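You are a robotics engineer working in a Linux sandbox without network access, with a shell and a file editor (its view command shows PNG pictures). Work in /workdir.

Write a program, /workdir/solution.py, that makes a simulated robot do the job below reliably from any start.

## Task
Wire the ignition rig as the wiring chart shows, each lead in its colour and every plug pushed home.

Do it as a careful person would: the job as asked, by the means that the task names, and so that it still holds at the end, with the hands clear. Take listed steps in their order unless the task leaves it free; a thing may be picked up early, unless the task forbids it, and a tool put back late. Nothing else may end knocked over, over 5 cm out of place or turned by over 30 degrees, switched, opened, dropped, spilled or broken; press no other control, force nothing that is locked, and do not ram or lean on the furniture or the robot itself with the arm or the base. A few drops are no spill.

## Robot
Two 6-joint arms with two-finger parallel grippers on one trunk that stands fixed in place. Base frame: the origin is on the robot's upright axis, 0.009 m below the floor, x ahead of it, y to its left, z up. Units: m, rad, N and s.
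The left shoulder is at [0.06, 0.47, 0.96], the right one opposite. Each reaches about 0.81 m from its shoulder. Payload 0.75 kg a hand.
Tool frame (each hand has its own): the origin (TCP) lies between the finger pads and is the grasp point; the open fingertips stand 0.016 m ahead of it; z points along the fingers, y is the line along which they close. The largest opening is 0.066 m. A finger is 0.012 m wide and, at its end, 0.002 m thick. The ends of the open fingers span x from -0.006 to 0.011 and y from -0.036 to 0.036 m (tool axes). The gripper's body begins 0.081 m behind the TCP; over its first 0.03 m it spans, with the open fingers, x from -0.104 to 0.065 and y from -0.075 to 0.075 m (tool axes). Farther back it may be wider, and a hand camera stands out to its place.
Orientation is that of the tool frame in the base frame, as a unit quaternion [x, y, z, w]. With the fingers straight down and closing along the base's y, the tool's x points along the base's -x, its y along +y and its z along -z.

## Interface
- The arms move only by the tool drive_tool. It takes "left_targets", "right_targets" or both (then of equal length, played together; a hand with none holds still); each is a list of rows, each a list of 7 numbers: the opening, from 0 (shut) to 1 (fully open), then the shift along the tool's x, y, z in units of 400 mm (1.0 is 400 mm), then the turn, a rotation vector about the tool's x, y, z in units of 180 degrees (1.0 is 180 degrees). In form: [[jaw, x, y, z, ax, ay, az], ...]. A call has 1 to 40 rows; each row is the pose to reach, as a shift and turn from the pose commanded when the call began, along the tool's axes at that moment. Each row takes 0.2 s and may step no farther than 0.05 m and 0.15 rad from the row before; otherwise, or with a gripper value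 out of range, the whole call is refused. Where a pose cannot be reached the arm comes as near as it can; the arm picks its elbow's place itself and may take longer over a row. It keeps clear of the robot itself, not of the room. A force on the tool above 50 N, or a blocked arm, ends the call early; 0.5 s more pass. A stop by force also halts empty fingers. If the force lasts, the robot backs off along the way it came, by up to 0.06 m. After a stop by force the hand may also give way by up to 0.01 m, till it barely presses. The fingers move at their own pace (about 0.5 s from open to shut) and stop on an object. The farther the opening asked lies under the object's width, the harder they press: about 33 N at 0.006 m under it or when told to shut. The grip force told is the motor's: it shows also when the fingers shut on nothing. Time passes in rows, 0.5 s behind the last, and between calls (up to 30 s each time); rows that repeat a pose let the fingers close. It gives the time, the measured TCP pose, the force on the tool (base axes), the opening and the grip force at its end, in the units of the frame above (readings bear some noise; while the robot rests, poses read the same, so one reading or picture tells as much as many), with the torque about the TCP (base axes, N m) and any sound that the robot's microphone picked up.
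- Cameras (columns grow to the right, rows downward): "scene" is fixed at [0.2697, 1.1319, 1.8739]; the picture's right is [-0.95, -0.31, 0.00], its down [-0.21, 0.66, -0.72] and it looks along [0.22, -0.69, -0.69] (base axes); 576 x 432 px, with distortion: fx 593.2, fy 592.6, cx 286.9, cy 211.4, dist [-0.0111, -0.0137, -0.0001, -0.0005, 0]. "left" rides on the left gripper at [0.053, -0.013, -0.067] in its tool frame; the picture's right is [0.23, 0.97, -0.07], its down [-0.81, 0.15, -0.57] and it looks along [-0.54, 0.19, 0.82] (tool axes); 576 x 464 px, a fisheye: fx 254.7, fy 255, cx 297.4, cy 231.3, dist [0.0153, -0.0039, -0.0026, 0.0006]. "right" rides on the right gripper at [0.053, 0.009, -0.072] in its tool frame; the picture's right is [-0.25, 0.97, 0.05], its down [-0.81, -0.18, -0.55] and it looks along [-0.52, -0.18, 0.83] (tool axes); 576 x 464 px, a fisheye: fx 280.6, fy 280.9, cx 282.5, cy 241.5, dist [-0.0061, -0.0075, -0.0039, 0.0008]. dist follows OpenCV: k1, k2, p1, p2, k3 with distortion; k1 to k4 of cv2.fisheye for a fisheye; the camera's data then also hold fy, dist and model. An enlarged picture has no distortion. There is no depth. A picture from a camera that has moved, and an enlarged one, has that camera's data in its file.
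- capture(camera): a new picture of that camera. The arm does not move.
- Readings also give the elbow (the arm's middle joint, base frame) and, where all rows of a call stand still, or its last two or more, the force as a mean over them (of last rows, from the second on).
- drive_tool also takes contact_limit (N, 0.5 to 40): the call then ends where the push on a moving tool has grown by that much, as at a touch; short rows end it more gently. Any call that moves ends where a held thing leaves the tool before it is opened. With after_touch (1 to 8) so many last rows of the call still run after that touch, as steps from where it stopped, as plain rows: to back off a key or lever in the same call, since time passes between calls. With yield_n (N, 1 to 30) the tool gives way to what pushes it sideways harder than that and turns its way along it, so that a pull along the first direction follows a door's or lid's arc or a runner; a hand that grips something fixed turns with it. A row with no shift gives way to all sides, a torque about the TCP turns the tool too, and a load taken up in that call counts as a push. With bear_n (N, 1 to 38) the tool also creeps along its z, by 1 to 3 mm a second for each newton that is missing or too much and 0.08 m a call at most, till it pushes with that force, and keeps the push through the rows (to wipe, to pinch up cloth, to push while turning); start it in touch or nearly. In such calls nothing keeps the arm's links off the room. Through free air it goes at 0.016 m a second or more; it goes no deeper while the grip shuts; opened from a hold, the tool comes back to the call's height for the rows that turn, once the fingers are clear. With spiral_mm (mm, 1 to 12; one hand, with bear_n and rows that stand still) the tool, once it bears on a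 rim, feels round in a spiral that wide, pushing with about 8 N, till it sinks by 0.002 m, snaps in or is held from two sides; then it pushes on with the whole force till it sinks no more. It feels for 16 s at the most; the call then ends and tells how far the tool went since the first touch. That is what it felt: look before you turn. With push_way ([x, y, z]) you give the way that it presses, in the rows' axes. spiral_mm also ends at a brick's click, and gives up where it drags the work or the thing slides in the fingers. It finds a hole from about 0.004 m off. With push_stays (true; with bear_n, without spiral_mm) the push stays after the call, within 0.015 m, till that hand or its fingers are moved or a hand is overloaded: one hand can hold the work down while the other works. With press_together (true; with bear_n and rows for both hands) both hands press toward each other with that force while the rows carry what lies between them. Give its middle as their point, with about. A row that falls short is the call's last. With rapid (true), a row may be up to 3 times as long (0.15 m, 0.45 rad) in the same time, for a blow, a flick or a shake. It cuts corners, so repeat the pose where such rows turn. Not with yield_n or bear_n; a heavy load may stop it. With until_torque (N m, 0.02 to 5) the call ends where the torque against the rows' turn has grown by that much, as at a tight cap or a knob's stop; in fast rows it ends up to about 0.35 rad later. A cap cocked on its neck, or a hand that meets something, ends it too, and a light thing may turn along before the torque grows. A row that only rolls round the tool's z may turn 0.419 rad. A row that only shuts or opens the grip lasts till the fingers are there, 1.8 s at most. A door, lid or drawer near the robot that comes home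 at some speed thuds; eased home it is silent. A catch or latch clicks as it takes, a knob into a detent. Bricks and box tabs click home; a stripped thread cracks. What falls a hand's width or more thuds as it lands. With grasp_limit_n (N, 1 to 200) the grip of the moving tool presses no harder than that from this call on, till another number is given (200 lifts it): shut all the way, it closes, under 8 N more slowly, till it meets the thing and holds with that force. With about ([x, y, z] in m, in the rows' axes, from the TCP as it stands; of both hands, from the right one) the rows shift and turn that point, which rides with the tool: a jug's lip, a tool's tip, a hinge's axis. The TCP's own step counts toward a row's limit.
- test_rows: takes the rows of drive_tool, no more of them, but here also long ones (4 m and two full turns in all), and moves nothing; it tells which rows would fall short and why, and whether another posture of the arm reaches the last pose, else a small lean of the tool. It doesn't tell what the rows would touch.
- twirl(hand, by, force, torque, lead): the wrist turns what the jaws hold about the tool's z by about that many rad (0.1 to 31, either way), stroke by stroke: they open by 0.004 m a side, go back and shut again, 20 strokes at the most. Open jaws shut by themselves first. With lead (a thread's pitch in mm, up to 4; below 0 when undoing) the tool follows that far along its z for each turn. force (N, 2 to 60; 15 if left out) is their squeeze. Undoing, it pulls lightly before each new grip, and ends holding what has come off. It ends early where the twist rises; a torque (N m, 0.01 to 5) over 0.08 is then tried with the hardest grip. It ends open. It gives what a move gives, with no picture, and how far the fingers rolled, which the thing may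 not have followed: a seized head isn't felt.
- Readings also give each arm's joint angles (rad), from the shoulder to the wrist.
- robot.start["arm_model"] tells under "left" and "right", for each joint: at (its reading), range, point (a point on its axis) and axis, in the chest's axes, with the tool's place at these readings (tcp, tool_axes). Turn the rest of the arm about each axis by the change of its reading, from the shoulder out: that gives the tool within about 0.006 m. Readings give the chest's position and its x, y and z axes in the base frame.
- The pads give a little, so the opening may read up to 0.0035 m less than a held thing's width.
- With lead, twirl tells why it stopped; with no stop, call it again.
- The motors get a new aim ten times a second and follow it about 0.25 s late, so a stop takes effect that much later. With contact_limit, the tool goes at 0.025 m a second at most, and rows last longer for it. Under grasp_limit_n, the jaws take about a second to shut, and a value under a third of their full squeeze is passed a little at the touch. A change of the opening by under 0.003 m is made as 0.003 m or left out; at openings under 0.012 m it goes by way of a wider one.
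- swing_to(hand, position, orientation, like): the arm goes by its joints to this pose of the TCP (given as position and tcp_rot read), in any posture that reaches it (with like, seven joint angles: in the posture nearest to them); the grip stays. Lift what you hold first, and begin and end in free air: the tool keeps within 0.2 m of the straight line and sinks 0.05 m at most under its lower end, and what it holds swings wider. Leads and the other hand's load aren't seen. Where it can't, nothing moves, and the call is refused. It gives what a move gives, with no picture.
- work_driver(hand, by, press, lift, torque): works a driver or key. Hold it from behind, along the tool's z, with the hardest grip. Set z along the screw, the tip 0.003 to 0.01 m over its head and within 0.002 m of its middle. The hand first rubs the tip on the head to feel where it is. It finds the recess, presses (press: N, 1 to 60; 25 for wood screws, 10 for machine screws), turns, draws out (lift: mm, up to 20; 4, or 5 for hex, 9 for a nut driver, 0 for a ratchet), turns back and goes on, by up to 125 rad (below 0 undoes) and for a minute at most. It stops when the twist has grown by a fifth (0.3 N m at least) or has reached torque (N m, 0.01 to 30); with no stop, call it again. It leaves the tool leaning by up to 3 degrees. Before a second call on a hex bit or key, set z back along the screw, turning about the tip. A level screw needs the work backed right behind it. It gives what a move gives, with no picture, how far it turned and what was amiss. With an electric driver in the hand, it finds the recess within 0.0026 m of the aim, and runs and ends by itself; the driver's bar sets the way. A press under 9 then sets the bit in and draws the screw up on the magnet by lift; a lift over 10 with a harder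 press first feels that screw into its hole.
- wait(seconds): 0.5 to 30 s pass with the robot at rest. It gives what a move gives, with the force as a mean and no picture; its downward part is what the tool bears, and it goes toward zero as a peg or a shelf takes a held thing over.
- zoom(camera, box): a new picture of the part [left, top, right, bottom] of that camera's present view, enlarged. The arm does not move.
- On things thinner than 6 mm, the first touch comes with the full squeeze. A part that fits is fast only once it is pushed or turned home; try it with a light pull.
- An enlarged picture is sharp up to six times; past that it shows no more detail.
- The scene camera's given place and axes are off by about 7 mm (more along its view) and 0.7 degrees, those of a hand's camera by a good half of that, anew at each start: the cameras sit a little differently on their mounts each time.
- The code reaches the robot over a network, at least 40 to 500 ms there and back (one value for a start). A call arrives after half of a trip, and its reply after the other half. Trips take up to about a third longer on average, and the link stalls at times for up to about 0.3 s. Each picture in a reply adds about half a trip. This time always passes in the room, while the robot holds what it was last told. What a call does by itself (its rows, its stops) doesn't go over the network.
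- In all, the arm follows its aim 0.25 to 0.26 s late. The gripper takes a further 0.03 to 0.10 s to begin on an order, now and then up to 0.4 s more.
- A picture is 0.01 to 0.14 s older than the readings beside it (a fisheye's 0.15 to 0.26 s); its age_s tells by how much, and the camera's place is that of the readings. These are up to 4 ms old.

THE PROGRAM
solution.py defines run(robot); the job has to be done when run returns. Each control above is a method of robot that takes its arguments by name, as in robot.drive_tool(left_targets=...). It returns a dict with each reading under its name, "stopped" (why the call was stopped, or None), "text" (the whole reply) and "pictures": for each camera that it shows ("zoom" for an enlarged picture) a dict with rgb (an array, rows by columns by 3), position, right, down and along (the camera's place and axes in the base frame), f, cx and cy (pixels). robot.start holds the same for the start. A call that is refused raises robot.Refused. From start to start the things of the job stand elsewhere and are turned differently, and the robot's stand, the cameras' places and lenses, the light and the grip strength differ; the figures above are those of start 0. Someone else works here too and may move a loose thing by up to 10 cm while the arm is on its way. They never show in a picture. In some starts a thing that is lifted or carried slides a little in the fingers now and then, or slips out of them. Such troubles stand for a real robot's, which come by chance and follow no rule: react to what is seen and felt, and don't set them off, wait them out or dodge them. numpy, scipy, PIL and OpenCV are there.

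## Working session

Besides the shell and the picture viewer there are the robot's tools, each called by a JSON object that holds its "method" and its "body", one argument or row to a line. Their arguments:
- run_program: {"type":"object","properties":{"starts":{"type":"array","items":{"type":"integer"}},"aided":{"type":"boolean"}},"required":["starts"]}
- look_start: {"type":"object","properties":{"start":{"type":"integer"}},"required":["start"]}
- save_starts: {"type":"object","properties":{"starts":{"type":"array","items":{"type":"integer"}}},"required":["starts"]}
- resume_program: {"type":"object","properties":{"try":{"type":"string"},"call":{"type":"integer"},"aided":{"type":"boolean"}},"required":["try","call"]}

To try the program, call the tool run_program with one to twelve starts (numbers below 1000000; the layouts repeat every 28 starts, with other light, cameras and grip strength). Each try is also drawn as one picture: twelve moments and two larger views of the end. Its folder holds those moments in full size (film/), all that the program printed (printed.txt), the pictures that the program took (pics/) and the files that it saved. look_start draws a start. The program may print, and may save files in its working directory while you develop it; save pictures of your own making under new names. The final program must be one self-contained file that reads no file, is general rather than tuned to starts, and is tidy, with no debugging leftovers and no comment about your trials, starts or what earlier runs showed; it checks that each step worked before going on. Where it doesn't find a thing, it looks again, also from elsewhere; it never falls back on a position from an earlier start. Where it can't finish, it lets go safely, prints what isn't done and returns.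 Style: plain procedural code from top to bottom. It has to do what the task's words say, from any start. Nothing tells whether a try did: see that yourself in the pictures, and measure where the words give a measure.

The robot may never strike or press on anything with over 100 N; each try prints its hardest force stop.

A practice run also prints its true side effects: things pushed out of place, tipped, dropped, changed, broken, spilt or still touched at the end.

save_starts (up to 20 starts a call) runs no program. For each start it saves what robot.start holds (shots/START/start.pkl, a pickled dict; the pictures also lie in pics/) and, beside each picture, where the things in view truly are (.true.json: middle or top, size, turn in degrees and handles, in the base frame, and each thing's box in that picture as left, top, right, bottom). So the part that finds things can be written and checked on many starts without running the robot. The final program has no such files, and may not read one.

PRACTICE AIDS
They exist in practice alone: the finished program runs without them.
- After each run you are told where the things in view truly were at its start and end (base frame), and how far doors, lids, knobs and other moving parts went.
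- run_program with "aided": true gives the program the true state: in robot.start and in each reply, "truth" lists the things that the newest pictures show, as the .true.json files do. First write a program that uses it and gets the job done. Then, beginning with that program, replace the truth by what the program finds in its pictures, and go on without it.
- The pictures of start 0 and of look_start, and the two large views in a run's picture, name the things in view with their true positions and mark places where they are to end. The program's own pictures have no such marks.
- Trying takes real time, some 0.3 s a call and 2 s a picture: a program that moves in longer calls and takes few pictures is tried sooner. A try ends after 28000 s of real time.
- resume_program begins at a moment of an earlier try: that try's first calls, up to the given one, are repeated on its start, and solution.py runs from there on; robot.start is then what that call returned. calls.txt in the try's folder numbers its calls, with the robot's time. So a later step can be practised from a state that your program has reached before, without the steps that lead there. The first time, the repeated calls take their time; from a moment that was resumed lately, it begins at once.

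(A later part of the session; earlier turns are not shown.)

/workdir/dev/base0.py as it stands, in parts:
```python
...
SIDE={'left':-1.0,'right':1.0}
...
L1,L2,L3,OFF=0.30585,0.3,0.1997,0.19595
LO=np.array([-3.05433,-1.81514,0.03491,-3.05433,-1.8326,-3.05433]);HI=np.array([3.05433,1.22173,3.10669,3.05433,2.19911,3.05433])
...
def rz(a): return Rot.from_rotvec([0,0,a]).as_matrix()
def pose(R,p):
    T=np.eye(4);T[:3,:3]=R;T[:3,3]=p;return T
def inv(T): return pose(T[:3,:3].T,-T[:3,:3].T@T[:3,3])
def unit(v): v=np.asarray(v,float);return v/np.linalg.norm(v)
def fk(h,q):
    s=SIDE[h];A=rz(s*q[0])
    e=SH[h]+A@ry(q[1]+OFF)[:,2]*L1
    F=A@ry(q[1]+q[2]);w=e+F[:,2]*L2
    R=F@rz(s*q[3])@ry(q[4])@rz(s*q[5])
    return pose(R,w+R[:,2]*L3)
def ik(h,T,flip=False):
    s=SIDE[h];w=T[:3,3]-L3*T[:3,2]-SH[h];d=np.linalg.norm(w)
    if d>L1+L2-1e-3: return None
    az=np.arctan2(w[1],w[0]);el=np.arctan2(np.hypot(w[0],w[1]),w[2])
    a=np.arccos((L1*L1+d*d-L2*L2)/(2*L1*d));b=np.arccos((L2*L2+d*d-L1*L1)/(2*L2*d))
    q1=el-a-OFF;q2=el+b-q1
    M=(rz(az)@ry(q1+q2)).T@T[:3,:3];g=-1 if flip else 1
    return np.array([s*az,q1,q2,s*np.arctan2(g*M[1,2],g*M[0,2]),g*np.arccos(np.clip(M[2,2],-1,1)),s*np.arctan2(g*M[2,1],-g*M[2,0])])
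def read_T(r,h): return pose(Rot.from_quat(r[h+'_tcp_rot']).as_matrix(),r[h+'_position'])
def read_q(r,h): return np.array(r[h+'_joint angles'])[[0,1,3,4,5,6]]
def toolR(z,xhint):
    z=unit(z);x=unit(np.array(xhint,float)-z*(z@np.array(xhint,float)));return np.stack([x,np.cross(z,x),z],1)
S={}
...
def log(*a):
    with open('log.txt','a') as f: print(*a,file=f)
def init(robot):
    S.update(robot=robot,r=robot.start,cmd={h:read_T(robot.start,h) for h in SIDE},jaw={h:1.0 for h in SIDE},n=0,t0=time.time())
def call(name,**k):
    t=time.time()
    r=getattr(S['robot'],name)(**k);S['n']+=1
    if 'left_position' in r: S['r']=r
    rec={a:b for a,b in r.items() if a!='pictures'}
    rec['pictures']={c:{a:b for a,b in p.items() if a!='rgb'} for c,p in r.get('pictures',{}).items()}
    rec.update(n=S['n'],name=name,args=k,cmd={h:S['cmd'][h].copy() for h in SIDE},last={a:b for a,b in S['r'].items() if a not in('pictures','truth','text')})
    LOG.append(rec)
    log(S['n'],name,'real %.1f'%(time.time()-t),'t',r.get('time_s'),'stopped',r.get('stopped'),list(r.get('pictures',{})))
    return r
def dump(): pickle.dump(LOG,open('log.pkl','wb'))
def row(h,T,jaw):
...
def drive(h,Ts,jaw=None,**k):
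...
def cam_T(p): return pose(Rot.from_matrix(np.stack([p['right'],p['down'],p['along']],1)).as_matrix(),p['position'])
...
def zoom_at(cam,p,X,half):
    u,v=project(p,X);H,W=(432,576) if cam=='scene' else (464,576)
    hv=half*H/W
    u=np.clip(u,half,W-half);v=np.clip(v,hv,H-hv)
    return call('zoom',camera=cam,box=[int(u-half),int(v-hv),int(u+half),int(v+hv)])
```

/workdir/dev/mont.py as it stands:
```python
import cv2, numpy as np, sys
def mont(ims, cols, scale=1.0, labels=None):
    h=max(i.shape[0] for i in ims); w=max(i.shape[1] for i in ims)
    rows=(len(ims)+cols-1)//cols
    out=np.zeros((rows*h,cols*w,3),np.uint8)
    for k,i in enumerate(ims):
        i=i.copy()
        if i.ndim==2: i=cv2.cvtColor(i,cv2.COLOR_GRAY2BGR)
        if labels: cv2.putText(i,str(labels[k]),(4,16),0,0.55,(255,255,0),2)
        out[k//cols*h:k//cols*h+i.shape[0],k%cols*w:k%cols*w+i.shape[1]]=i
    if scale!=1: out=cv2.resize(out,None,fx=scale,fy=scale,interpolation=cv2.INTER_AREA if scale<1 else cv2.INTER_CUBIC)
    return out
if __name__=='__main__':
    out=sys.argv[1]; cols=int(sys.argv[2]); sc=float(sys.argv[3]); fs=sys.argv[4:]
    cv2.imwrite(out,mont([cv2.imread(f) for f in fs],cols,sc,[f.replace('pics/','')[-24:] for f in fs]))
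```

```bash
cd /workdir; d=$(ls -d runs/* | tail -1); ls $d $d/pics; cat $d/log.txt
```

```text
runs/004_start23:
calls.txt
film
film.png
log.pkl
log.txt
pics
printed.txt
solution.py

runs/004_start23/pics:
000_left.json
000_left.png
000_right.json
000_right.png
000_scene.json
000_scene.png
003_zoom.json
003_zoom.png
006_zoom.json
006_zoom.png
008_zoom.json
008_zoom.png
011_zoom.json
011_zoom.png
013_zoom.json
013_zoom.png
016_zoom.json
016_zoom.png
017_left.json
017_left.png
018_zoom.json
018_zoom.png
019_zoom.json
019_zoom.png
020_zoom.json
020_zoom.png
021_zoom.json
021_zoom.png
022_zoom.json
022_zoom.png
/workdir/runs/004_start23 ['.link', 'solution.py', 'printed.txt', 'pics'] True 2
[[ 0.      0.001  -0.0012  0.0001]
 [ 0.001   0.     -0.0016 -0.0001]
 [ 0.0012 -0.0017 -0.      0.0003]
 [ 0.      0.      0.      0.    ]] [ 0.001  -0.0002  0.0012 -0.002  -0.0008  0.0021]
[[ 0.     -0.001  -0.0004  0.0004]
 [-0.001  -0.      0.0001 -0.0002]
 [ 0.0005  0.0001  0.      0.0003]
 [ 0.      0.      0.      0.    ]] [ 0.0011 -0.0005  0.0019 -0.0004 -0.0016  0.0021]
1 drive_tool real 0.9 t 1.8 stopped None []
   err mm [ 1.3 -0.1 -2.3] deg [ 0.11  0.57 -0.11] F [8.4, 4.3, 1.7] open 0.0659 0.0
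time_s: 1.8
left_position: [0.3517, 0.2262, 1.0355]
left_tcp_rot: [0.001, 1.0, 0.008, -0.008]
left_wrist_force: [-1.1, 0.5, -0.7]
left_torque: [-0.06, 0.01, -0.04]
left_opening: 0.0659
left_finger_force: 0.0
left_joint angles: [0.696, 0.086, 0.0, 1.546, 0.0, 1.532, 0.693]
left_elbow: [0.1251, 0.4151, 1.2543]
right_position: [0.4013, -0.3001, 0.9977]
right_tcp_rot: [0.001, 1.0, 0.001, -0.005]
right_wrist_force: [8.4, 4.3, 1.7]
right_torque: [-0.1, 0.03, -0.02]
right_opening: 0.0659
right_finger_force: 0.0
right_joint angles: [0.459, 0.096, 0.0, 1.66, 0.007, 1.393, 0.457]
right_elbow: [0.139, -0.431, 1.2531]
right joints allow a turn about the tool's z of: [2.618, -3.491]
chest position: [-0.0001, 0.0001, 0.9601]
chest axes: [[1.0, 0.0, 0.0], [0.0, 1.0, 0.0], [0.0, 0.0, 1.0]] dict_keys(['stopped', 'text', 'time_s', 'left_position', 'left_tcp_rot', 'left_wrist_force', 'left_torque', 'left_opening', 'left_finger_force', 'left_joint angles', 'left_elbow', 'right_position', 'right_tcp_rot', 'right_wrist_force', 'right_torque', 'right_opening', 'right_finger_force', 'right_joint angles', 'right_elbow', "right joints allow a turn about the tool's z of", 'chest position', 'chest axes', 'pictures'])
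2 drive_tool real 0.9 t 3.7 stopped None []
   err mm [ 1.1 -2.3  0.8] deg [-0.25  0.07 -0.47] F [4.4, -3.2, 1.8] open 0.0659 0.0
3 zoom real 0.6 t None stopped None ['zoom']
4 drive_tool real 0.8 t 5.5 stopped None []
   err mm [ 1.6 -2.7  0.8] deg [-0.45 -0.09 -0.47] F [4.8, -2.8, 1.0] open 0.016 0.0
5 zoom real 0.6 t None stopped None ['zoom']
6 drive_tool real 2.2 t 9.8 stopped None []
   err mm [ 0.  -1.2 -0.3] deg [0.03 0.25 0.23] F [0.7, -1.5, -0.7] open 0.0659 0.0
7 zoom real 0.5 t None stopped None ['zoom']
8 drive_tool real 0.7 t 11.5 stopped None []
   err mm [-0.5 -1.5 -0.3] deg [-0.25  0.45 -0.19] F [0.9, -1.3, -0.6] open 0.016 0.0
9 zoom real 0.6 t None stopped None ['zoom']
10 drive_tool real 1.9 t 15.4 stopped None []
   err mm [ 0.6 -1.9 -0.4] deg [-0.27  0.18 -0.23] F [2.4, -2.2, 0.3] open 0.0659 0.0
11 zoom real 0.5 t None stopped None ['zoom']
12 drive_tool real 0.9 t 17.3 stopped None []
   err mm [ 0.6 -1.9 -0.4] deg [-0.27  0.18 -0.23] F [3.1, -2.4, -1.0] open 0.016 0.1
13 zoom real 0.6 t None stopped None ['zoom']
2.88 times; it has an f, cx and cy of its own dict_keys(['stopped', 'text', '2.88 times; it has an f, cx and cy of its own', 'pictures'])
14 capture real 0.7 t None stopped None ['left']
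taken dict_keys(['stopped', 'text', 'taken', 'pictures'])
15 zoom real 0.6 t None stopped None ['zoom']
0.51 times; it has an f, cx and cy of its own {'zoom': {'position': array([0.4097, 0.3299, 1.0005]), 'right': array([ 0.6318, -0.7752, -0.0018]), 'down': array([-0.655 , -0.5349,  0.5338]), 'along': array([-0.4147, -0.3361, -0.8456]), 'f': 134.3, 'cx': 287.8, 'cy': 287.8, 'age_s': 0.172}} (576, 576, 3)
16 zoom real 0.6 t None stopped None ['zoom']
1.04 times; it has an f, cx and cy of its own {'zoom': {'position': array([0.4097, 0.3299, 1.0005]), 'right': array([ 0.6318, -0.7752, -0.0018]), 'down': array([-0.655 , -0.5349,  0.5338]), 'along': array([-0.4147, -0.3361, -0.8456]), 'f': 273.3, 'cx': 275.2, 'cy': 281.7, 'age_s': 0.168}} (576, 576, 3)
17 zoom real 0.6 t None stopped None ['zoom']
2.47 times; it has an f, cx and cy of its own {'zoom': {'position': array([0.4097, 0.3299, 1.0005]), 'right': array([ 0.6318, -0.7752, -0.0018]), 'down': array([-0.655 , -0.5349,  0.5338]), 'along': array([-0.4147, -0.3361, -0.8456]), 'f': 648.9, 'cx': 232.8, 'cy': 435.8, 'age_s': 0.197}} (576, 576, 3)
18 zoom real 0.6 t None stopped None ['zoom']
0.51 times; it has an f, cx and cy of its own {'zoom': {'position': array([0.4097, 0.3299, 1.0005]), 'right': array([ 0.6318, -0.7752, -0.0018]), 'down': array([-0.655 , -0.5349,  0.5338]), 'along': array([-0.4147, -0.3361, -0.8456]), 'f': 134.3, 'cx': 287.8, 'cy': 287.8, 'age_s': 0.18}} (576, 576, 3)
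19 zoom real 0.6 t None stopped None ['zoom']
5.73 times; it has an f, cx and cy of its own {'zoom': {'position': array([0.4097, 0.3299, 1.0005]), 'right': array([ 0.6318, -0.7752, -0.0018]), 'down': array([-0.655 , -0.5349,  0.5338]), 'along': array([-0.4147, -0.3361, -0.8456]), 'f': 1501.1, 'cx': 195.0, 'cy': 532.6, 'age_s': 0.176}} (576, 576, 3)
20 wait real 5.1 t 29.6 stopped None []
time_s: 29.6
left_position: [0.3606, 0.2982, 0.9296]
left_tcp_rot: [0.982, 0.187, -0.002, 0.002]
left_wrist_force: [3.3, -2.5, -0.3]
left_mean force: [3.04, -2.73, -0.5]
left_torque: [0.02, -0.15, 0.09]
left_opening: 0.016
left_finger_force: 0.1
left_joint angles: [0.517, 0.051, 0.0, 1.96, 0.007, 1.131, -2.255]
left_elbow: [0.1251, 0.4329, 1.257]
right_position: [0.4009, -0.3, 0.9974]
right_tcp_rot: [0.0, 1.0, 0.002, -0.005]
right_wrist_force: [8.1, 4.8, 1.2]
right_mean force: [8.25, 4.7, 1.36]
right_torque: [-0.12, 0.06, -0.06]
right_opening: 0.0659
right_finger_force: 0.0
right_joint angles: [0.459, 0.096, 0.0, 1.662, 0.009, 1.393, 0.457]
right_elbow: [0.139, -0.431, 1.2531]
chest position: [-0.0001, 0.0001, 0.9601]
chest axes: [[1.0, 0.0, 0.0], [0.0, 1.0, 0.0], [0.0, 0.0, 1.0]]
21 test_rows real 0.3 t None stopped None []
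{'stopped': None, 'text': 'every row is in reach', 'every row is in reach': '', 'pictures': {}}
22 swing_to real 1.7 t 32.7 stopped None []
time_s: 32.7
left_position: [0.3981, 0.2045, 0.9917]
left_tcp_rot: [0.002, 1.0, 0.008, -0.01]
left_wrist_force: [-7.6, 7.1, -2.1]
left_torque: [-0.08, -0.09, -0.14]
left_opening: 0.016
left_finger_force: 0.1
left_joint angles: [0.665, 0.272, 0.0, 1.436, 0.002, 1.459, 0.66]
left_elbow: [0.169, 0.385, 1.2328]
right_position: [0.4009, -0.3, 0.9974]
right_tcp_rot: [0.0, 1.0, 0.002, -0.005]
right_wrist_force: [8.5, 4.4, 0.4]
right_torque: [-0.1, 0.03, -0.09]
right_opening: 0.0659
right_finger_force: 0.1
right_joint angles: [0.459, 0.096, 0.0, 1.662, 0.009, 1.393, 0.457]
right_elbow: [0.139, -0.431, 1.2531]
chest position: [-0.0001, 0.0001, 0.9601]
chest axes: [[1.0, 0.0, 0.0], [0.0, 1.0, 0.0], [0.0, 0.0, 1.0]]
```

```bash
cd /workdir; d=runs/004_start23/pics; python3 dev/mont.py v/a.png 3 1 $d/{003,008,013,006,011,016}_zoom.png;  python3 dev/mont.py v/b.png 3 0.8 $d/017_left.png $d/{018,019,020,021,022}_zoom.png
```

```text
(no output)
```

View /workdir/v/a.png

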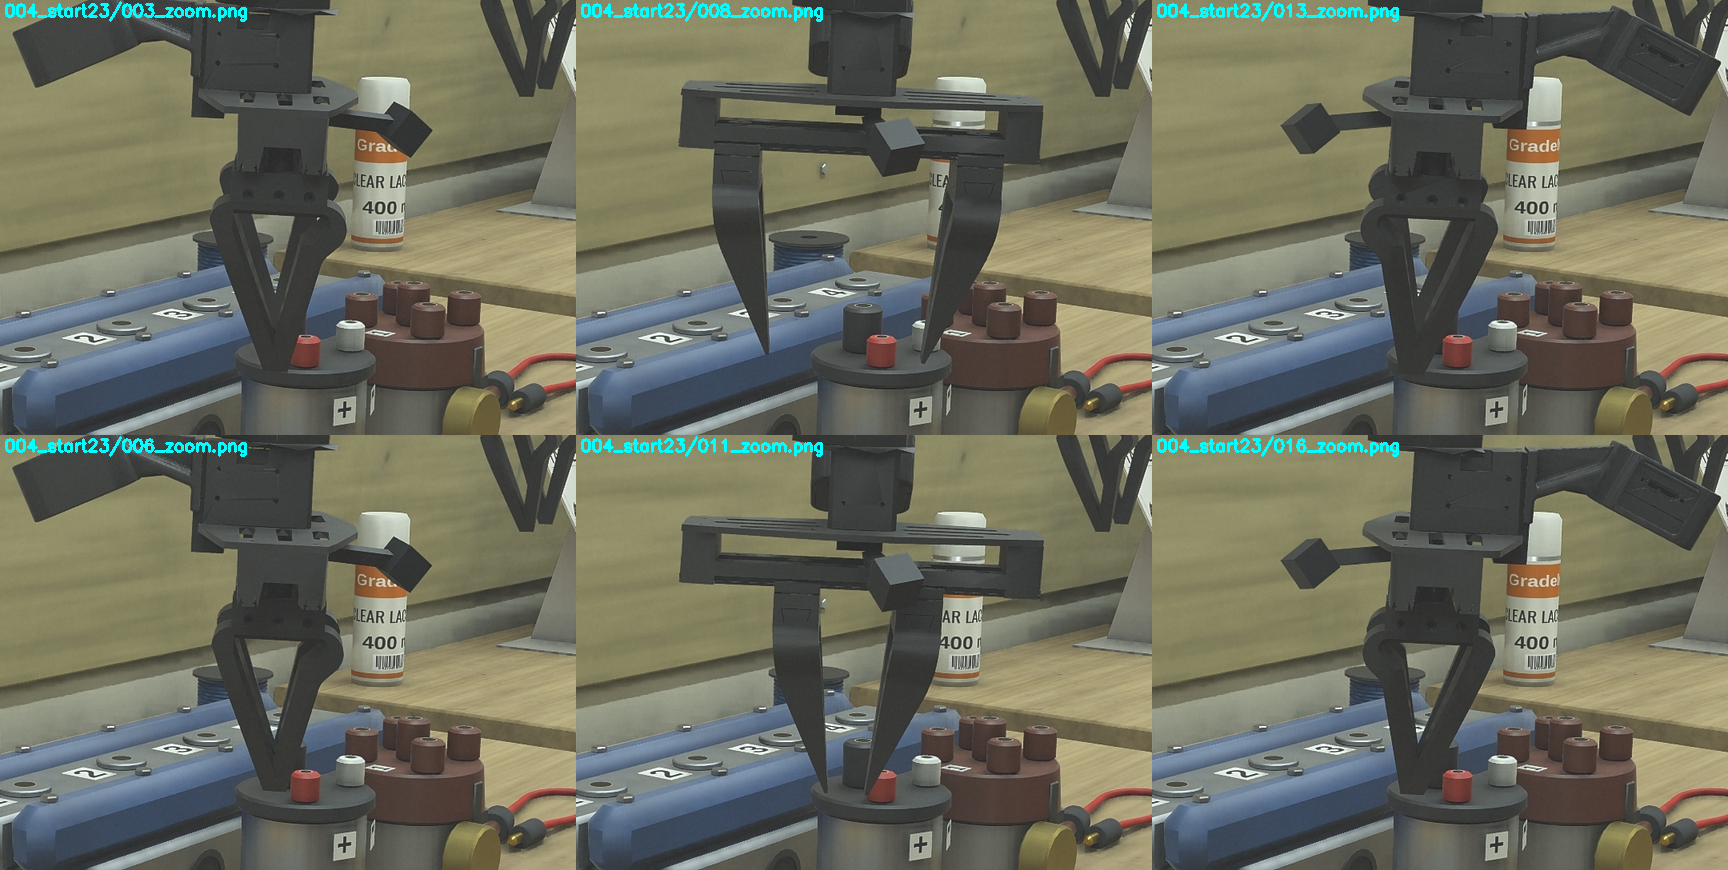

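View /workdir/v/b.png

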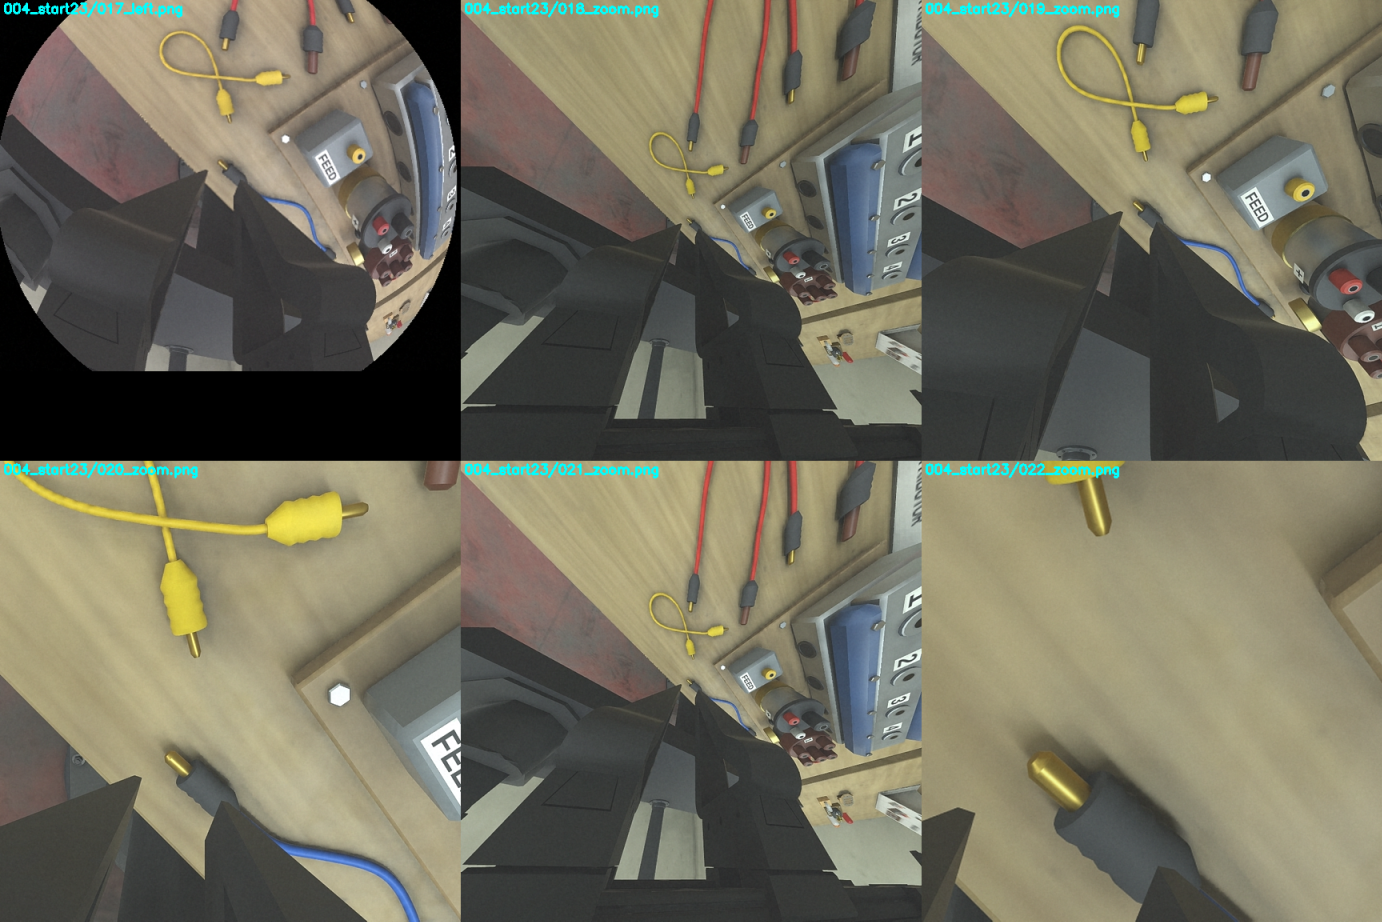

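```bash
cd /workdir; cat >> dev/base0.py <<'E'
def limits_ok(q,m=0.05): return q is not None and np.all(q>LO+m) and np.all(q<HI-m)
def jpath(h,q0,q1,step=.04,turn=.13):
    for n in range(1,200):
        Ts=[fk(h,q0+(q1-q0)*k/n) for k in range(n+1)]
        if all(np.linalg.norm(a[:3,3]-b[:3,3])<step and Rot.from_matrix(a[:3,:3].T@b[:3,:3]).magnitude()<turn for a,b in zip(Ts,Ts[1:])): return Ts[1:]
def jmove(h,T,jaw=None,hold=1):
    return drive(h,jpath(h,ik(h,S['cmd'][h]),ik(h,T))+[T]*hold,jaw)
def hand_cam(h):
    st=S['robot'].start;p=dict(st['pictures'][h]);p.pop('rgb',None)
    T=read_T(S['r'],h)@inv(read_T(st,h))@cam_T(p)
    p.update(position=T[:3,3],right=T[:3,0],down=T[:3,1],along=T[:3,2]);return p
E
cat > dev/e2.py <<'E'
def run(robot):
    init(robot)
    rng=np.random.default_rng(1)
    sc=robot.start['pictures']['scene']
    C=np.array([.50,-.02,.84])
    try:
        for h in SIDE: jmove(h,pose(toolR([0,0,-1],[-1,0,0]),[.35,-.5*SIDE[h],1.05]))
        zoom_at('scene',sc,C,110)
        for h in SIDE:
            s=SIDE[h];Ts=[]
            while len(Ts)<30:
                az=s*rng.uniform(-0.6,2.6);tilt=rng.uniform(-0.5,1.0)
                z=np.array([np.sin(tilt)*np.cos(az),np.sin(tilt)*np.sin(az),-np.cos(tilt)])
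                R=toolR(z,[-np.cos(az),-np.sin(az),0])@rz(rng.uniform(-.6,.6))
                if len(Ts)%4==3: R=R@rz(np.pi*.8)
                aim=C+[rng.uniform(-.05,.05),rng.uniform(-.08,.08),0]
                cam=aim-R@unit([-.1,0,1])*rng.uniform(.24,.36)
                T=pose(R,cam-R@[.05,0,-.07]);q=ik(h,T)
                low=min((T@[x,y,zz,1])[2] for x,y,zz in[(0,.04,.016),(0,-.04,.016),(-.12,0,-.1),(.07,0,-.07),(0,.08,-.07),(0,-.08,-.07)])
                if limits_ok(q,.15) and q[4]>.3 and low>.93 and T[0,3]<.6 and T[0,3]>.25 and (T@[0,0,-.12,1])[0]<.6: Ts.append((T,aim))
            while Ts:
                q0=ik(h,S['cmd'][h])
                T,aim=Ts.pop(int(np.argmin([np.linalg.norm(ik(h,t[0])-q0) for t in Ts])))
                jmove(h,T,hold=2)
                call('wait',seconds=0.5)
                zoom_at(h,hand_cam(h),aim,140)
            jmove(h,pose(toolR([0,0,-1],[-1,0,0]),[.35,-.5*SIDE[h],1.05]))
    finally: dump()
E
sed -i "s/rec\['pictures'\]={c:{a:b for a,b in p.items() if a!='rgb'} for c,p in r.get('pictures',{}).items()}/rec['pictures']={c:{a:(b if a!='rgb' else cv2.imencode('.png',b)[1]) for a,b in p.items()} for c,p in r.get('pictures',{}).items()}/; s/def dump(): pickle.dump(LOG,/def dump(): pickle.dump((S['robot'].start,LOG),/" dev/base0.py
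cat dev/base0.py dev/e2.py > solution.py; df -h /workdir
```

```text
Filesystem      Size  Used Avail Use% Mounted on
/dev/vda        252G  1.5G   80G   2% /
```

{"method": "run_program", "body": {
  "starts": [4,7,18]
}}

```text
start 4: the program ran to its end; ended at 286 s after 186 calls; force stops 0; side effects: none; picture: runs/005_start4/film.png
truly, at the start (base frame, m): red plug lead middle [0.641, 0.494, 0.737]; short black plug middle [0.568, 0.404, 0.74], turned 39.0 degrees; long black plug middle [0.659, 0.376, 0.743], turned 80.0 degrees; red plug lead middle [0.413, 0.507, 0.737]; short black plug middle [0.451, 0.406, 0.74], turned 145.0 degrees; long black plug middle [0.503, 0.432, 0.743], turned 83.0 degrees; red plug lead middle [0.369, -0.267, 0.737]; short black plug middle [0.418, -0.167, 0.74], turned 71.0 degrees; long black plug middle [0.462, -0.204, 0.743], turned 114.0 degrees; red plug lead middle [0.653, -0.254, 0.737]; short black plug middle [0.652, -0.147, 0.74], turned 51.0 degrees; long black plug middle [0.705, -0.152, 0.743], turned 120.0 degrees; blue coil lead middle [0.281, 0.135, 0.737]; short black plug middle [0.279, 0.28, 0.74], turned -3.0 degrees; short black plug middle [0.275, -0.01, 0.74], turned 129.0 degrees; yellow wire middle [0.333, 0.458, 0.735]
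truly, at the end (base frame, m): red plug lead middle [0.641, 0.494, 0.737]; short black plug middle [0.568, 0.404, 0.74], turned 39.0 degrees; long black plug middle [0.659, 0.376, 0.743], turned 80.0 degrees; red plug lead middle [0.413, 0.507, 0.737]; short black plug middle [0.451, 0.406, 0.74], turned 145.0 degrees; long black plug middle [0.503, 0.432, 0.743], turned 83.0 degrees; red plug lead middle [0.369, -0.267, 0.737]; short black plug middle [0.418, -0.167, 0.74], turned 71.0 degrees; long black plug middle [0.462, -0.204, 0.743], turned 114.0 degrees; red plug lead middle [0.653, -0.254, 0.737]; short black plug middle [0.652, -0.147, 0.74], turned 51.0 degrees; long black plug middle [0.705, -0.152, 0.743], turned 120.0 degrees; blue coil lead middle [0.281, 0.135, 0.737]; short black plug middle [0.279, 0.28, 0.74], turned -3.0 degrees; short black plug middle [0.275, -0.01, 0.74], turned 129.0 degrees; yellow wire middle [0.333, 0.458, 0.735]

start 7: the program ran to its end; ended at 256 s after 186 calls; force stops 0; side effects: none; picture: runs/005_start7/film.png
truly, at the start (base frame, m): red plug lead middle [0.65, 0.286, 0.743]; short black plug middle [0.613, 0.187, 0.747], turned 77.0 degrees; long black plug middle [0.663, 0.174, 0.749], turned 56.0 degrees; red plug lead middle [0.643, 0.276, 0.75]; short black plug middle [0.537, 0.249, 0.747], turned -142.0 degrees; long black plug middle [0.565, 0.195, 0.749], turned -147.0 degrees; red plug lead middle [0.353, -0.392, 0.745]; short black plug middle [0.388, -0.285, 0.747], turned 157.0 degrees; long black plug middle [0.468, -0.353, 0.749], turned 106.0 degrees; red plug lead middle [0.6, -0.444, 0.744]; long black plug middle [0.535, -0.344, 0.749], turned 75.0 degrees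; blue coil lead middle [0.322, -0.1, 0.744]; short black plug middle [0.346, 0.029, 0.747], turned -4.0 degrees; short black plug middle [0.28, -0.219, 0.747], turned -158.0 degrees; yellow wire middle [0.491, 0.339, 0.742]; yellow bullet plug middle [0.453, 0.251, 0.746], turned 115.0 degrees
truly, at the end (base frame, m): red plug lead middle [0.65, 0.286, 0.743]; short black plug middle [0.613, 0.187, 0.747], turned 77.0 degrees; long black plug middle [0.663, 0.174, 0.749], turned 56.0 degrees; red plug lead middle [0.643, 0.276, 0.75]; short black plug middle [0.537, 0.249, 0.747], turned -142.0 degrees; long black plug middle [0.565, 0.195, 0.749], turned -147.0 degrees; red plug lead middle [0.353, -0.392, 0.745]; short black plug middle [0.388, -0.285, 0.747], turned 157.0 degrees; long black plug middle [0.468, -0.353, 0.749], turned 106.0 degrees; red plug lead middle [0.6, -0.444, 0.744]; short black plug middle [0.494, -0.419, 0.747], turned -174.0 degrees; long black plug middle [0.535, -0.344, 0.749], turned 75.0 degrees; blue coil lead middle [0.322, -0.1, 0.744]; short black plug middle [0.346, 0.029, 0.747], turned -4.0 degrees; short black plug middle [0.28, -0.219, 0.747], turned -158.0 degrees; yellow wire middle [0.491, 0.339, 0.742]

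start 18: the program ran to its end; ended at 240 s after 186 calls; force stops 0; side effects: none; picture: runs/005_start18/film.png
truly, at the start (base frame, m): red plug lead middle [0.541, 0.46, 0.749]; short black plug middle [0.516, 0.36, 0.753], turned 158.0 degrees; long black plug middle [0.555, 0.342, 0.756], turned 50.0 degrees; red plug lead middle [0.36, 0.4, 0.749]; short black plug middle [0.421, 0.31, 0.753], turned 80.0 degrees; long black plug middle [0.462, 0.345, 0.756], turned 171.0 degrees; red plug lead middle [0.457, -0.375, 0.749]; short black plug middle [0.454, -0.262, 0.753], turned 107.0 degrees; long black plug middle [0.518, -0.278, 0.756], turned 146.0 degrees; red plug lead middle [0.652, -0.311, 0.749]; short black plug middle [0.58, -0.23, 0.753], turned 90.0 degrees; long black plug middle [0.623, -0.199, 0.756], turned 168.0 degrees; blue coil lead middle [0.324, 0.037, 0.749]; short black plug middle [0.249, 0.154, 0.753], turned 50.0 degrees; short black plug middle [0.344, -0.105, 0.753], turned 169.0 degrees; yellow wire middle [0.229, 0.378, 0.748]
truly, at the end (base frame, m): red plug lead middle [0.541, 0.46, 0.749]; short black plug middle [0.516, 0.36, 0.753], turned 158.0 degrees; long black plug middle [0.555, 0.342, 0.756], turned 50.0 degrees; red plug lead middle [0.36, 0.4, 0.749]; short black plug middle [0.421, 0.31, 0.753], turned 80.0 degrees; long black plug middle [0.462, 0.345, 0.756], turned 171.0 degrees; red plug lead middle [0.457, -0.375, 0.749]; short black plug middle [0.454, -0.262, 0.753], turned 107.0 degrees; long black plug middle [0.518, -0.278, 0.756], turned 146.0 degrees; red plug lead middle [0.652, -0.311, 0.749]; short black plug middle [0.58, -0.23, 0.753], turned 90.0 degrees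; long black plug middle [0.623, -0.199, 0.756], turned 168.0 degrees; blue coil lead middle [0.324, 0.037, 0.749]; short black plug middle [0.249, 0.154, 0.753], turned 50.0 degrees; short black plug middle [0.344, -0.105, 0.753], turned 169.0 degrees; yellow wire middle [0.229, 0.378, 0.748]
```

```bash
cd /workdir; ls runs; d=$(ls -d runs/*start4 | tail -1); grep -c zoom $d/log.txt; grep err $d/log.txt | head -20; python3 dev/mont.py v/a.png 5 0.6 $(ls $d/pics/*zoom.png | awk 'NR%3==2')
```

```text
003_start7
004_start23
005_start18
005_start4
005_start7
61
   err mm [ 2.7 -1.3 -0.1] deg [-0.34  0.34  0.11] F [8.3, -0.7, 3.1] open 0.066 0.0
   err mm [ 1.3  0.7 -3.6] deg [1.15 0.34 0.11] F [7.8, 0.5, 3.7] open 0.066 0.0
   err mm [-0.4718  3.2062 -6.9777] deg [1.22 0.51 0.36] F [-6.9, 6.1, -0.9] open 0.066 0.1
   err mm [  2.1976   0.5146 -10.2182] deg [1.03 0.68 0.65] F [7.4, -6.7, 0.0] open 0.066 0.1
   err mm [ 2.3803 -0.6802 -8.8001] deg [1.38 0.   0.06] F [6.8, -5.7, -0.4] open 0.066 0.1
   err mm [ 0.2044 -0.9221 -1.814 ] deg [ 0.79 -0.2  -0.21] F [5.2, -3.6, 0.8] open 0.066 0.1
   err mm [-3.2538  0.4926 -1.815 ] deg [ 0.89 -0.12 -0.1 ] F [-7.0, 3.1, 0.7] open 0.066 0.0
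   err mm [-0.881   4.3398 -3.3141] deg [ 0.87  0.22 -0.13] F [-6.7, 5.6, -0.9] open 0.066 0.1
   err mm [-0.5475  0.6864 -3.0285] deg [0.52 0.62 0.34] F [-10.7, 3.2, -2.2] open 0.066 0.2
   err mm [  1.4393  -0.5246 -11.6626] deg [ 0.68  1.25 -0.28] F [-4.7, -0.3, -4.0] open 0.066 0.0
   err mm [  3.9573  -0.0423 -11.3134] deg [1.11 1.08 0.36] F [10.3, -6.4, 1.5] open 0.066 0.1
   err mm [ 0.0758  2.0344 -2.0605] deg [ 0.81 -0.07  0.67] F [-7.8, 8.4, -2.9] open 0.066 0.0
   err mm [ 1.4233  2.1714 -4.677 ] deg [0.73 0.06 0.76] F [-10.4, 14.1, -5.8] open 0.066 0.1
   err mm [  2.0224  -2.5004 -15.6986] deg [ 1.91 -0.02 -0.17] F [8.6, -17.4, 7.4] open 0.066 0.0
   err mm [  5.3572   0.8388 -14.7945] deg [1.81 0.37 0.35] F [8.0, -13.4, 1.4] open 0.066 0.1
   err mm [ 1.5767  1.896  -6.2596] deg [ 1.38  0.01 -0.22] F [-4.8, 17.4, -1.4] open 0.066 0.2
   err mm [  1.7872  -1.0946 -23.4052] deg [ 2.39  1.12 -0.42] F [-0.3, -0.3, -2.9] open 0.066 0.1
   err mm [  0.9458  -3.7963 -16.5634] deg [1.53 0.59 0.23] F [11.0, -10.2, 4.7] open 0.066 0.1
   err mm [  0.5921  -2.6246 -13.2465] deg [1.09 0.88 0.2 ] F [12.2, -8.2, 6.1] open 0.066 0.0
   err mm [  3.7361   1.1643 -12.3492] deg [ 1.75  0.41 -0.04] F [9.6, -9.0, 0.8] open 0.066 0.1
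```

View /workdir/v/a.png

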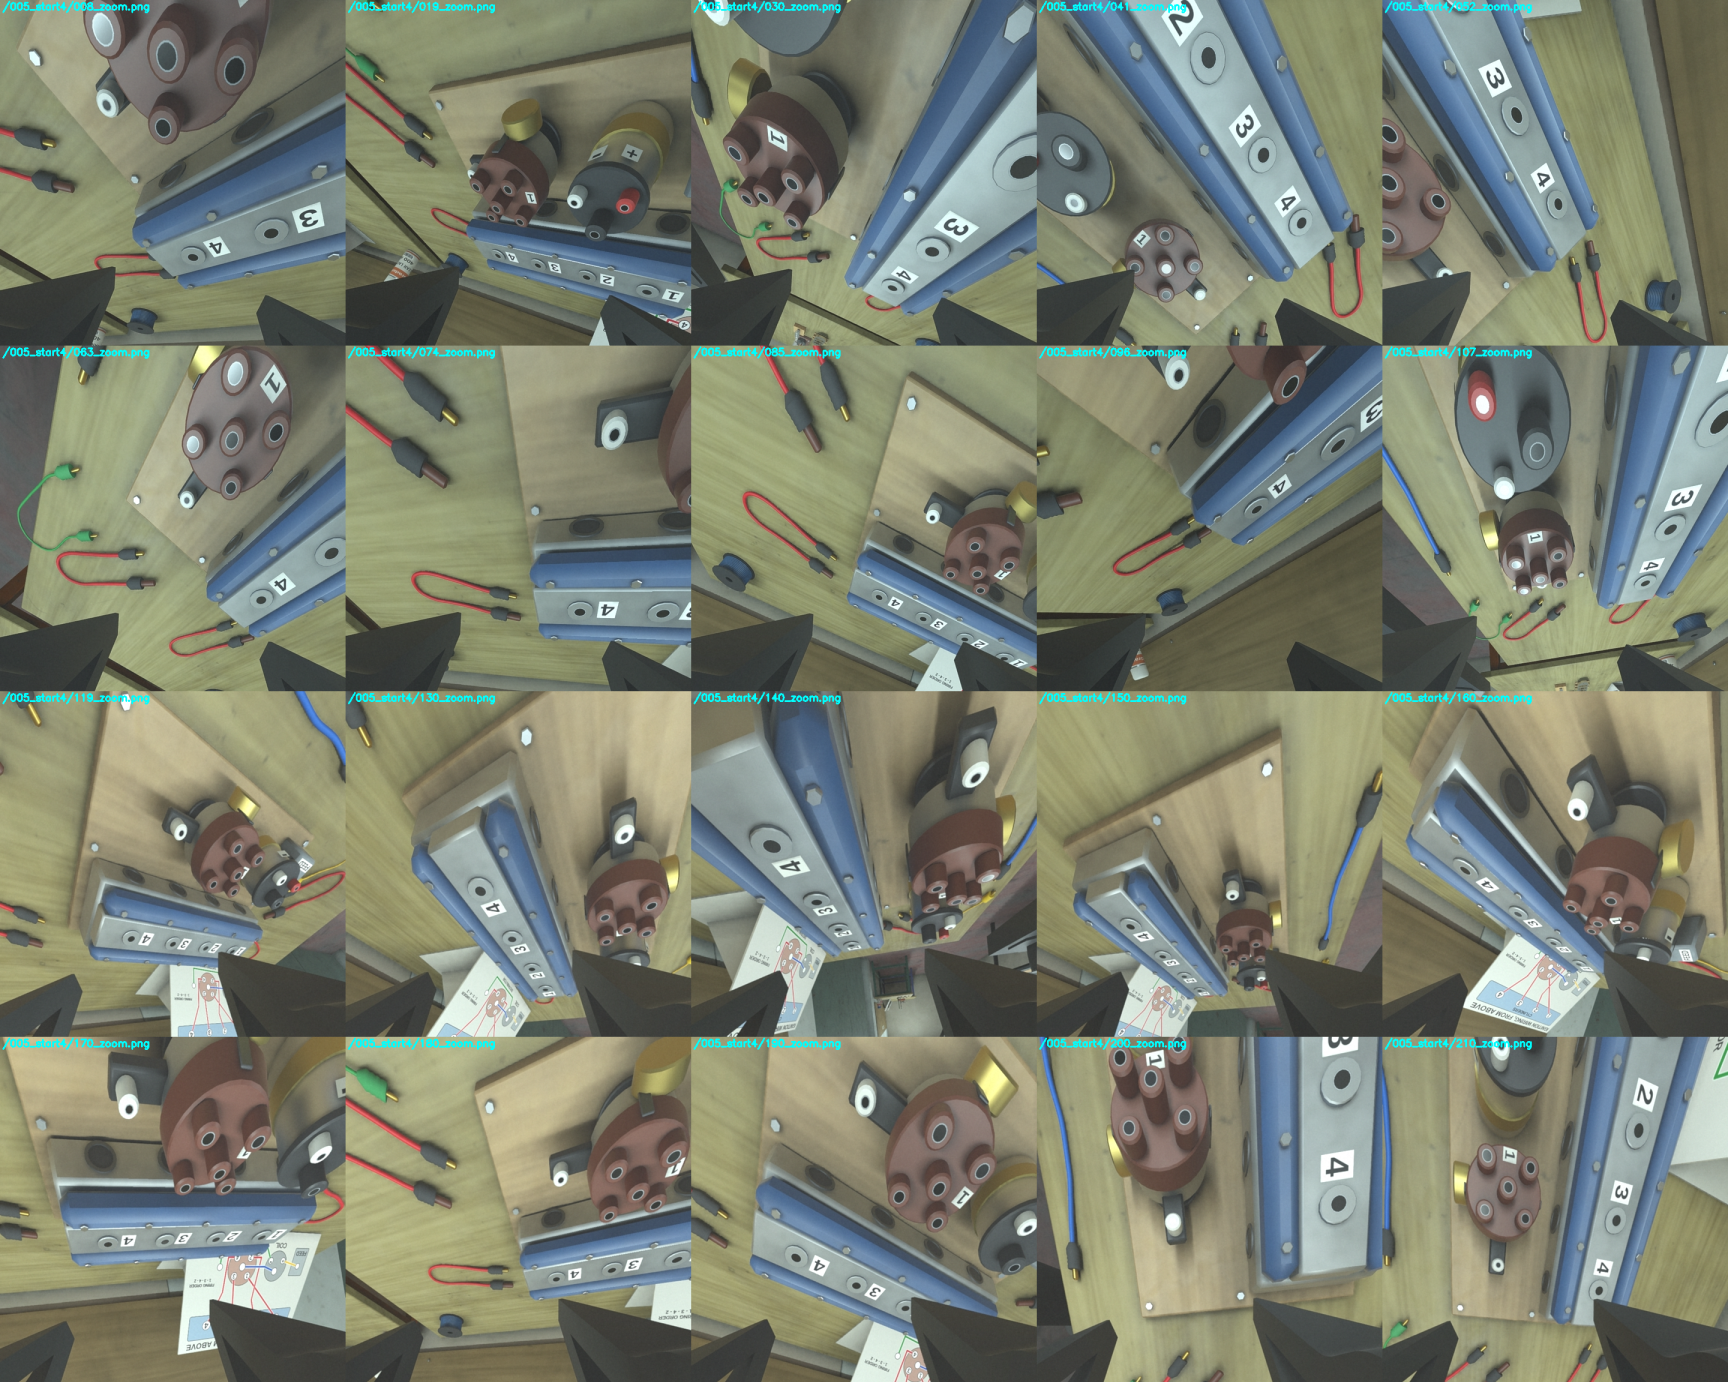

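```bash
cd /workdir; cat > dev/util.py <<'E'
import sys,pickle,cv2,numpy as np,glob
sys.path.insert(0,'/workdir/dev')
from mont import mont
def load(run):
    st,L=pickle.load(open(f'/workdir/runs/{run}/log.pkl','rb'))
    for r in L:
        for p in r['pictures'].values(): p['rgb']=cv2.imdecode(p['rgb'],1)
    return st,L
def save(name,im): cv2.imwrite(f'/workdir/v/{name}.png',im[...,::-1] if im.ndim==3 else im)
E
cat > dev/stiff.py <<'E'
from util import *
from base0 import *
def jac(h,q):
    T=fk(h,q);J=np.zeros((6,6))
    for j in range(6):
        d=q.copy();d[j]+=1e-5;U=fk(h,d)
        J[:3,j]=(U[:3,3]-T[:3,3])/1e-5;J[3:,j]=Rot.from_matrix(U[:3,:3]@T[:3,:3].T).as_rotvec()/1e-5
    return J
for run in ['005_start4','005_start7','005_start18']:
  st,L=load(run)
  for h in SIDE:
    D=[];TQ=[];G=[]
    for a,r in zip(L,L[1:]):
        if r['name']=='wait' and h+'_targets' in a['args']:
            q=read_q(r,h);qc=ik(h,r['cmd'][h]);J=jac(h,q)
            D.append(q-qc);TQ.append(J.T@np.r_[r[h+'_mean force'],r[h+'_torque']])
            G.append([[J[2,j],np.sin(q[1]+OFF)*(j==1),np.sin(q[1]+q[2])*(j in(1,2))] for j in range(6)])
    D=np.array(D);TQ=np.array(TQ);G=np.array(G)
    o=[]
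    for j in range(6):
        A=np.c_[TQ[:,j],G[:,j]];x=np.linalg.lstsq(A,D[:,j],rcond=1e-3)[0]
        o.append('K%.0f g%s res%.1f tq%.2f'%(1/x[0],x[1:].round(3) if j in(1,2) else x[1].round(3),np.std(A@x-D[:,j])*1000,np.abs(TQ[:,j]).mean()))
    print(run,h,' | '.join(o))
ims=[r['pictures']['zoom']['rgb'] for r in load('005_start7')[1] if r['name']=='zoom']
save('a',mont(ims[1:],10,0.33,list(range(1,61))))
E
python3 dev/stiff.py
```

```text
005_start4 left K14597 g-0.0 res4.5 tq0.98 | K721 g[0.013 0.012 0.015] res14.3 tq0.89 | K678 g[-0.045  0.    -0.017] res13.9 tq2.52 | K70 g-0.032 res8.6 tq0.22 | K6623 g-0.041 res8.4 tq2.11 | K23 g-0.0 res9.9 tq0.08
005_start4 right K1365 g-0.0 res5.0 tq0.80 | K-391 g[0.078 0.026 0.031] res12.7 tq0.91 | K357 g[-0.059  0.    -0.017] res11.7 tq2.71 | K-1603 g0.073 res7.3 tq0.23 | K-1623 g-0.031 res7.3 tq1.98 | K20 g0.0 res9.2 tq0.08
005_start7 left K11345 g-0.0 res5.2 tq0.96 | K810 g[-0.058 -0.008 -0.007] res12.0 tq1.02 | K605 g[0.069 0.    0.04 ] res10.6 tq2.65 | K40 g-0.027 res10.9 tq0.27 | K-1483 g-0.01 res7.6 tq1.98 | K26 g-0.0 res9.0 tq0.10
005_start7 right K17172 g-0.0 res4.4 tq0.79 | K-288 g[0.1   0.037 0.043] res12.2 tq1.04 | K331 g[-0.147  0.    -0.06 ] res13.0 tq2.96 | K736 g0.036 res5.9 tq0.24 | K-1961 g-0.054 res7.8 tq2.14 | K25 g0.0 res7.8 tq0.07
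005_start18 left K1163 g0.0 res4.8 tq0.96 | K277 g[0.006 0.021 0.008] res15.2 tq0.76 | K1261 g[-0.126  0.    -0.062] res22.6 tq2.26 | K-404 g-0.002 res5.3 tq0.19 | K850 g-0.139 res12.9 tq1.87 | K15 g0.0 res8.1 tq0.08
005_start18 right K1585 g0.0 res5.0 tq0.77 | K1270 g[ 0.016  0.021 -0.001] res12.9 tq0.99 | K694 g[-0.041  0.    -0.013] res16.0 tq2.65 | K304 g0.059 res6.6 tq0.21 | K3529 g-0.033 res9.2 tq1.94 | K36 g0.0 res7.9 tq0.06
```

View /workdir/v/a.png

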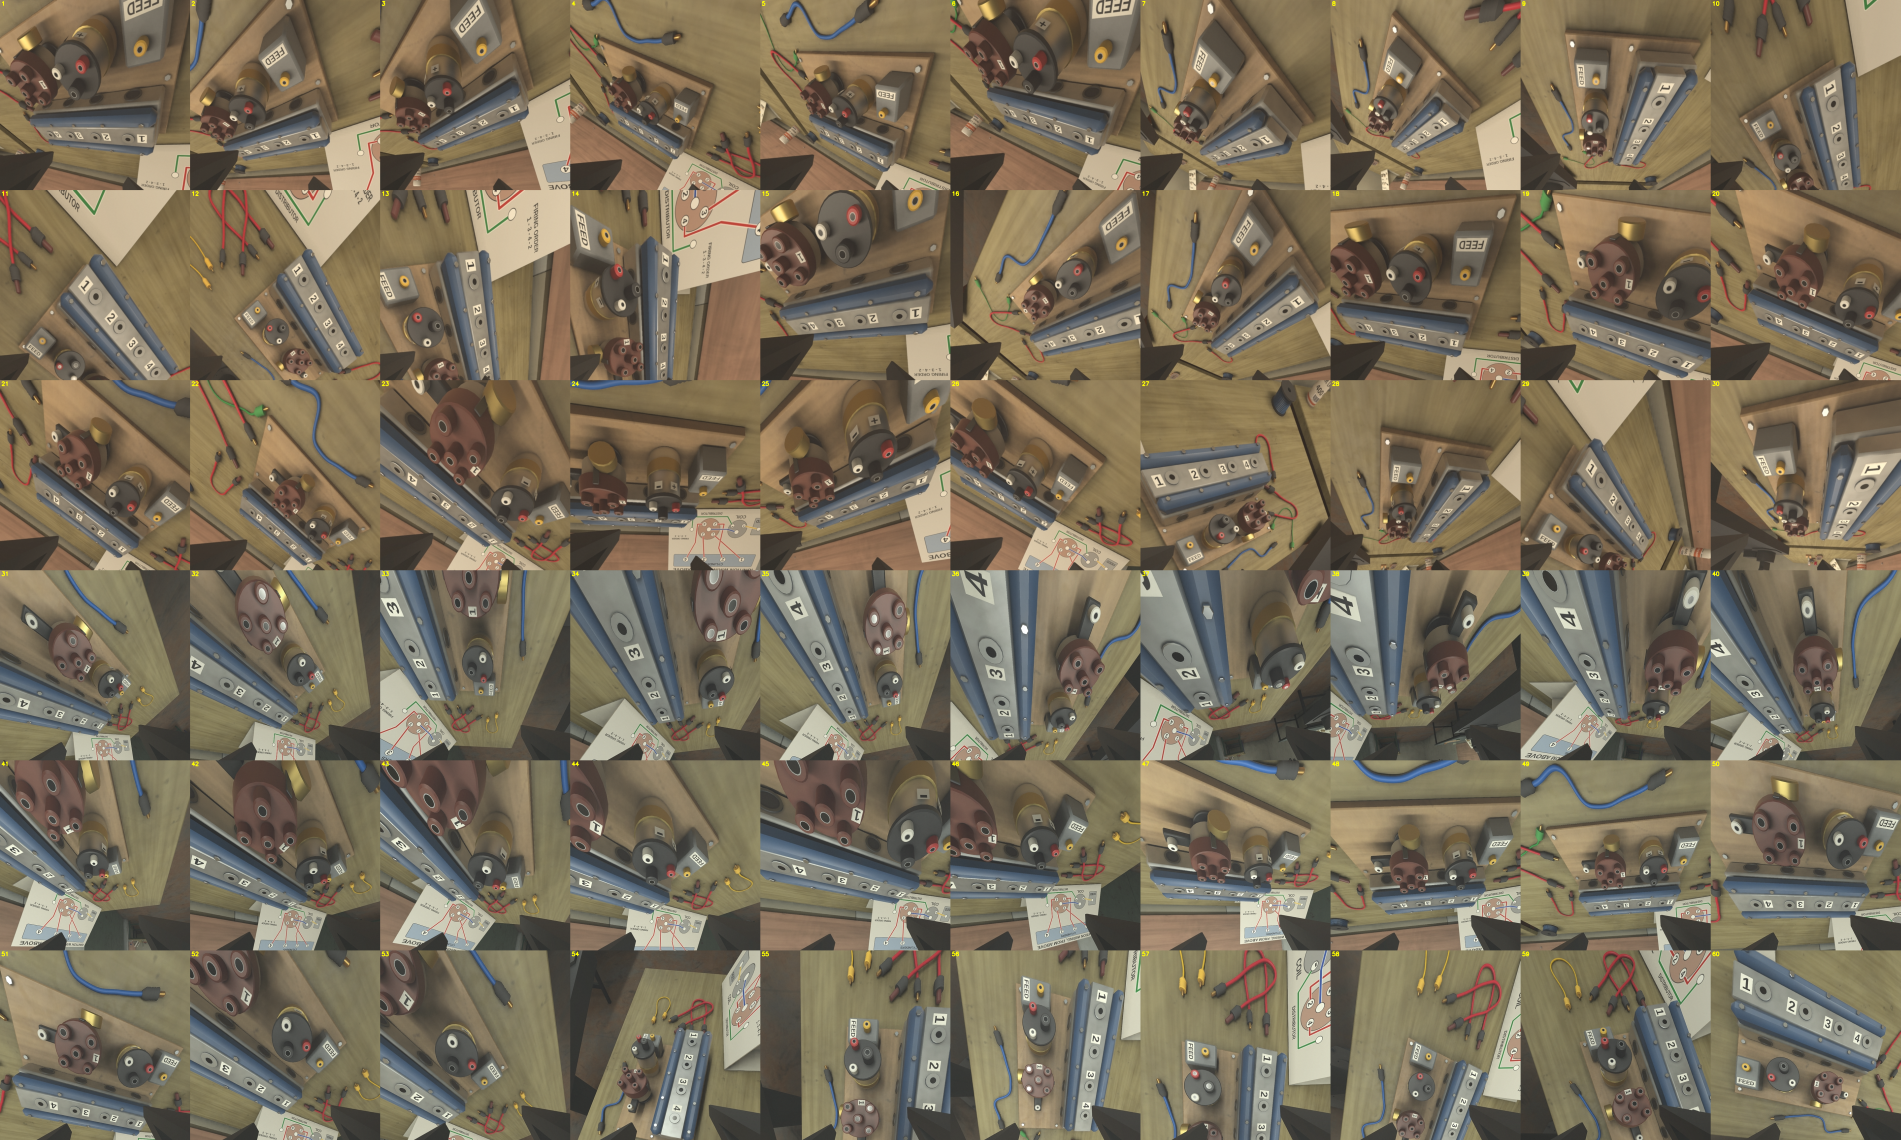

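```bash
cd /workdir; cat > dev/t.py <<'E'
from util import *
ims=[r['pictures']['zoom']['rgb'] for r in load('005_start7')[1] if r['name']=='zoom']
save('a',mont([ims[k] for k in (56,49,60)],3,1))
E
python3 dev/t.py
```

```text
(no output)
```

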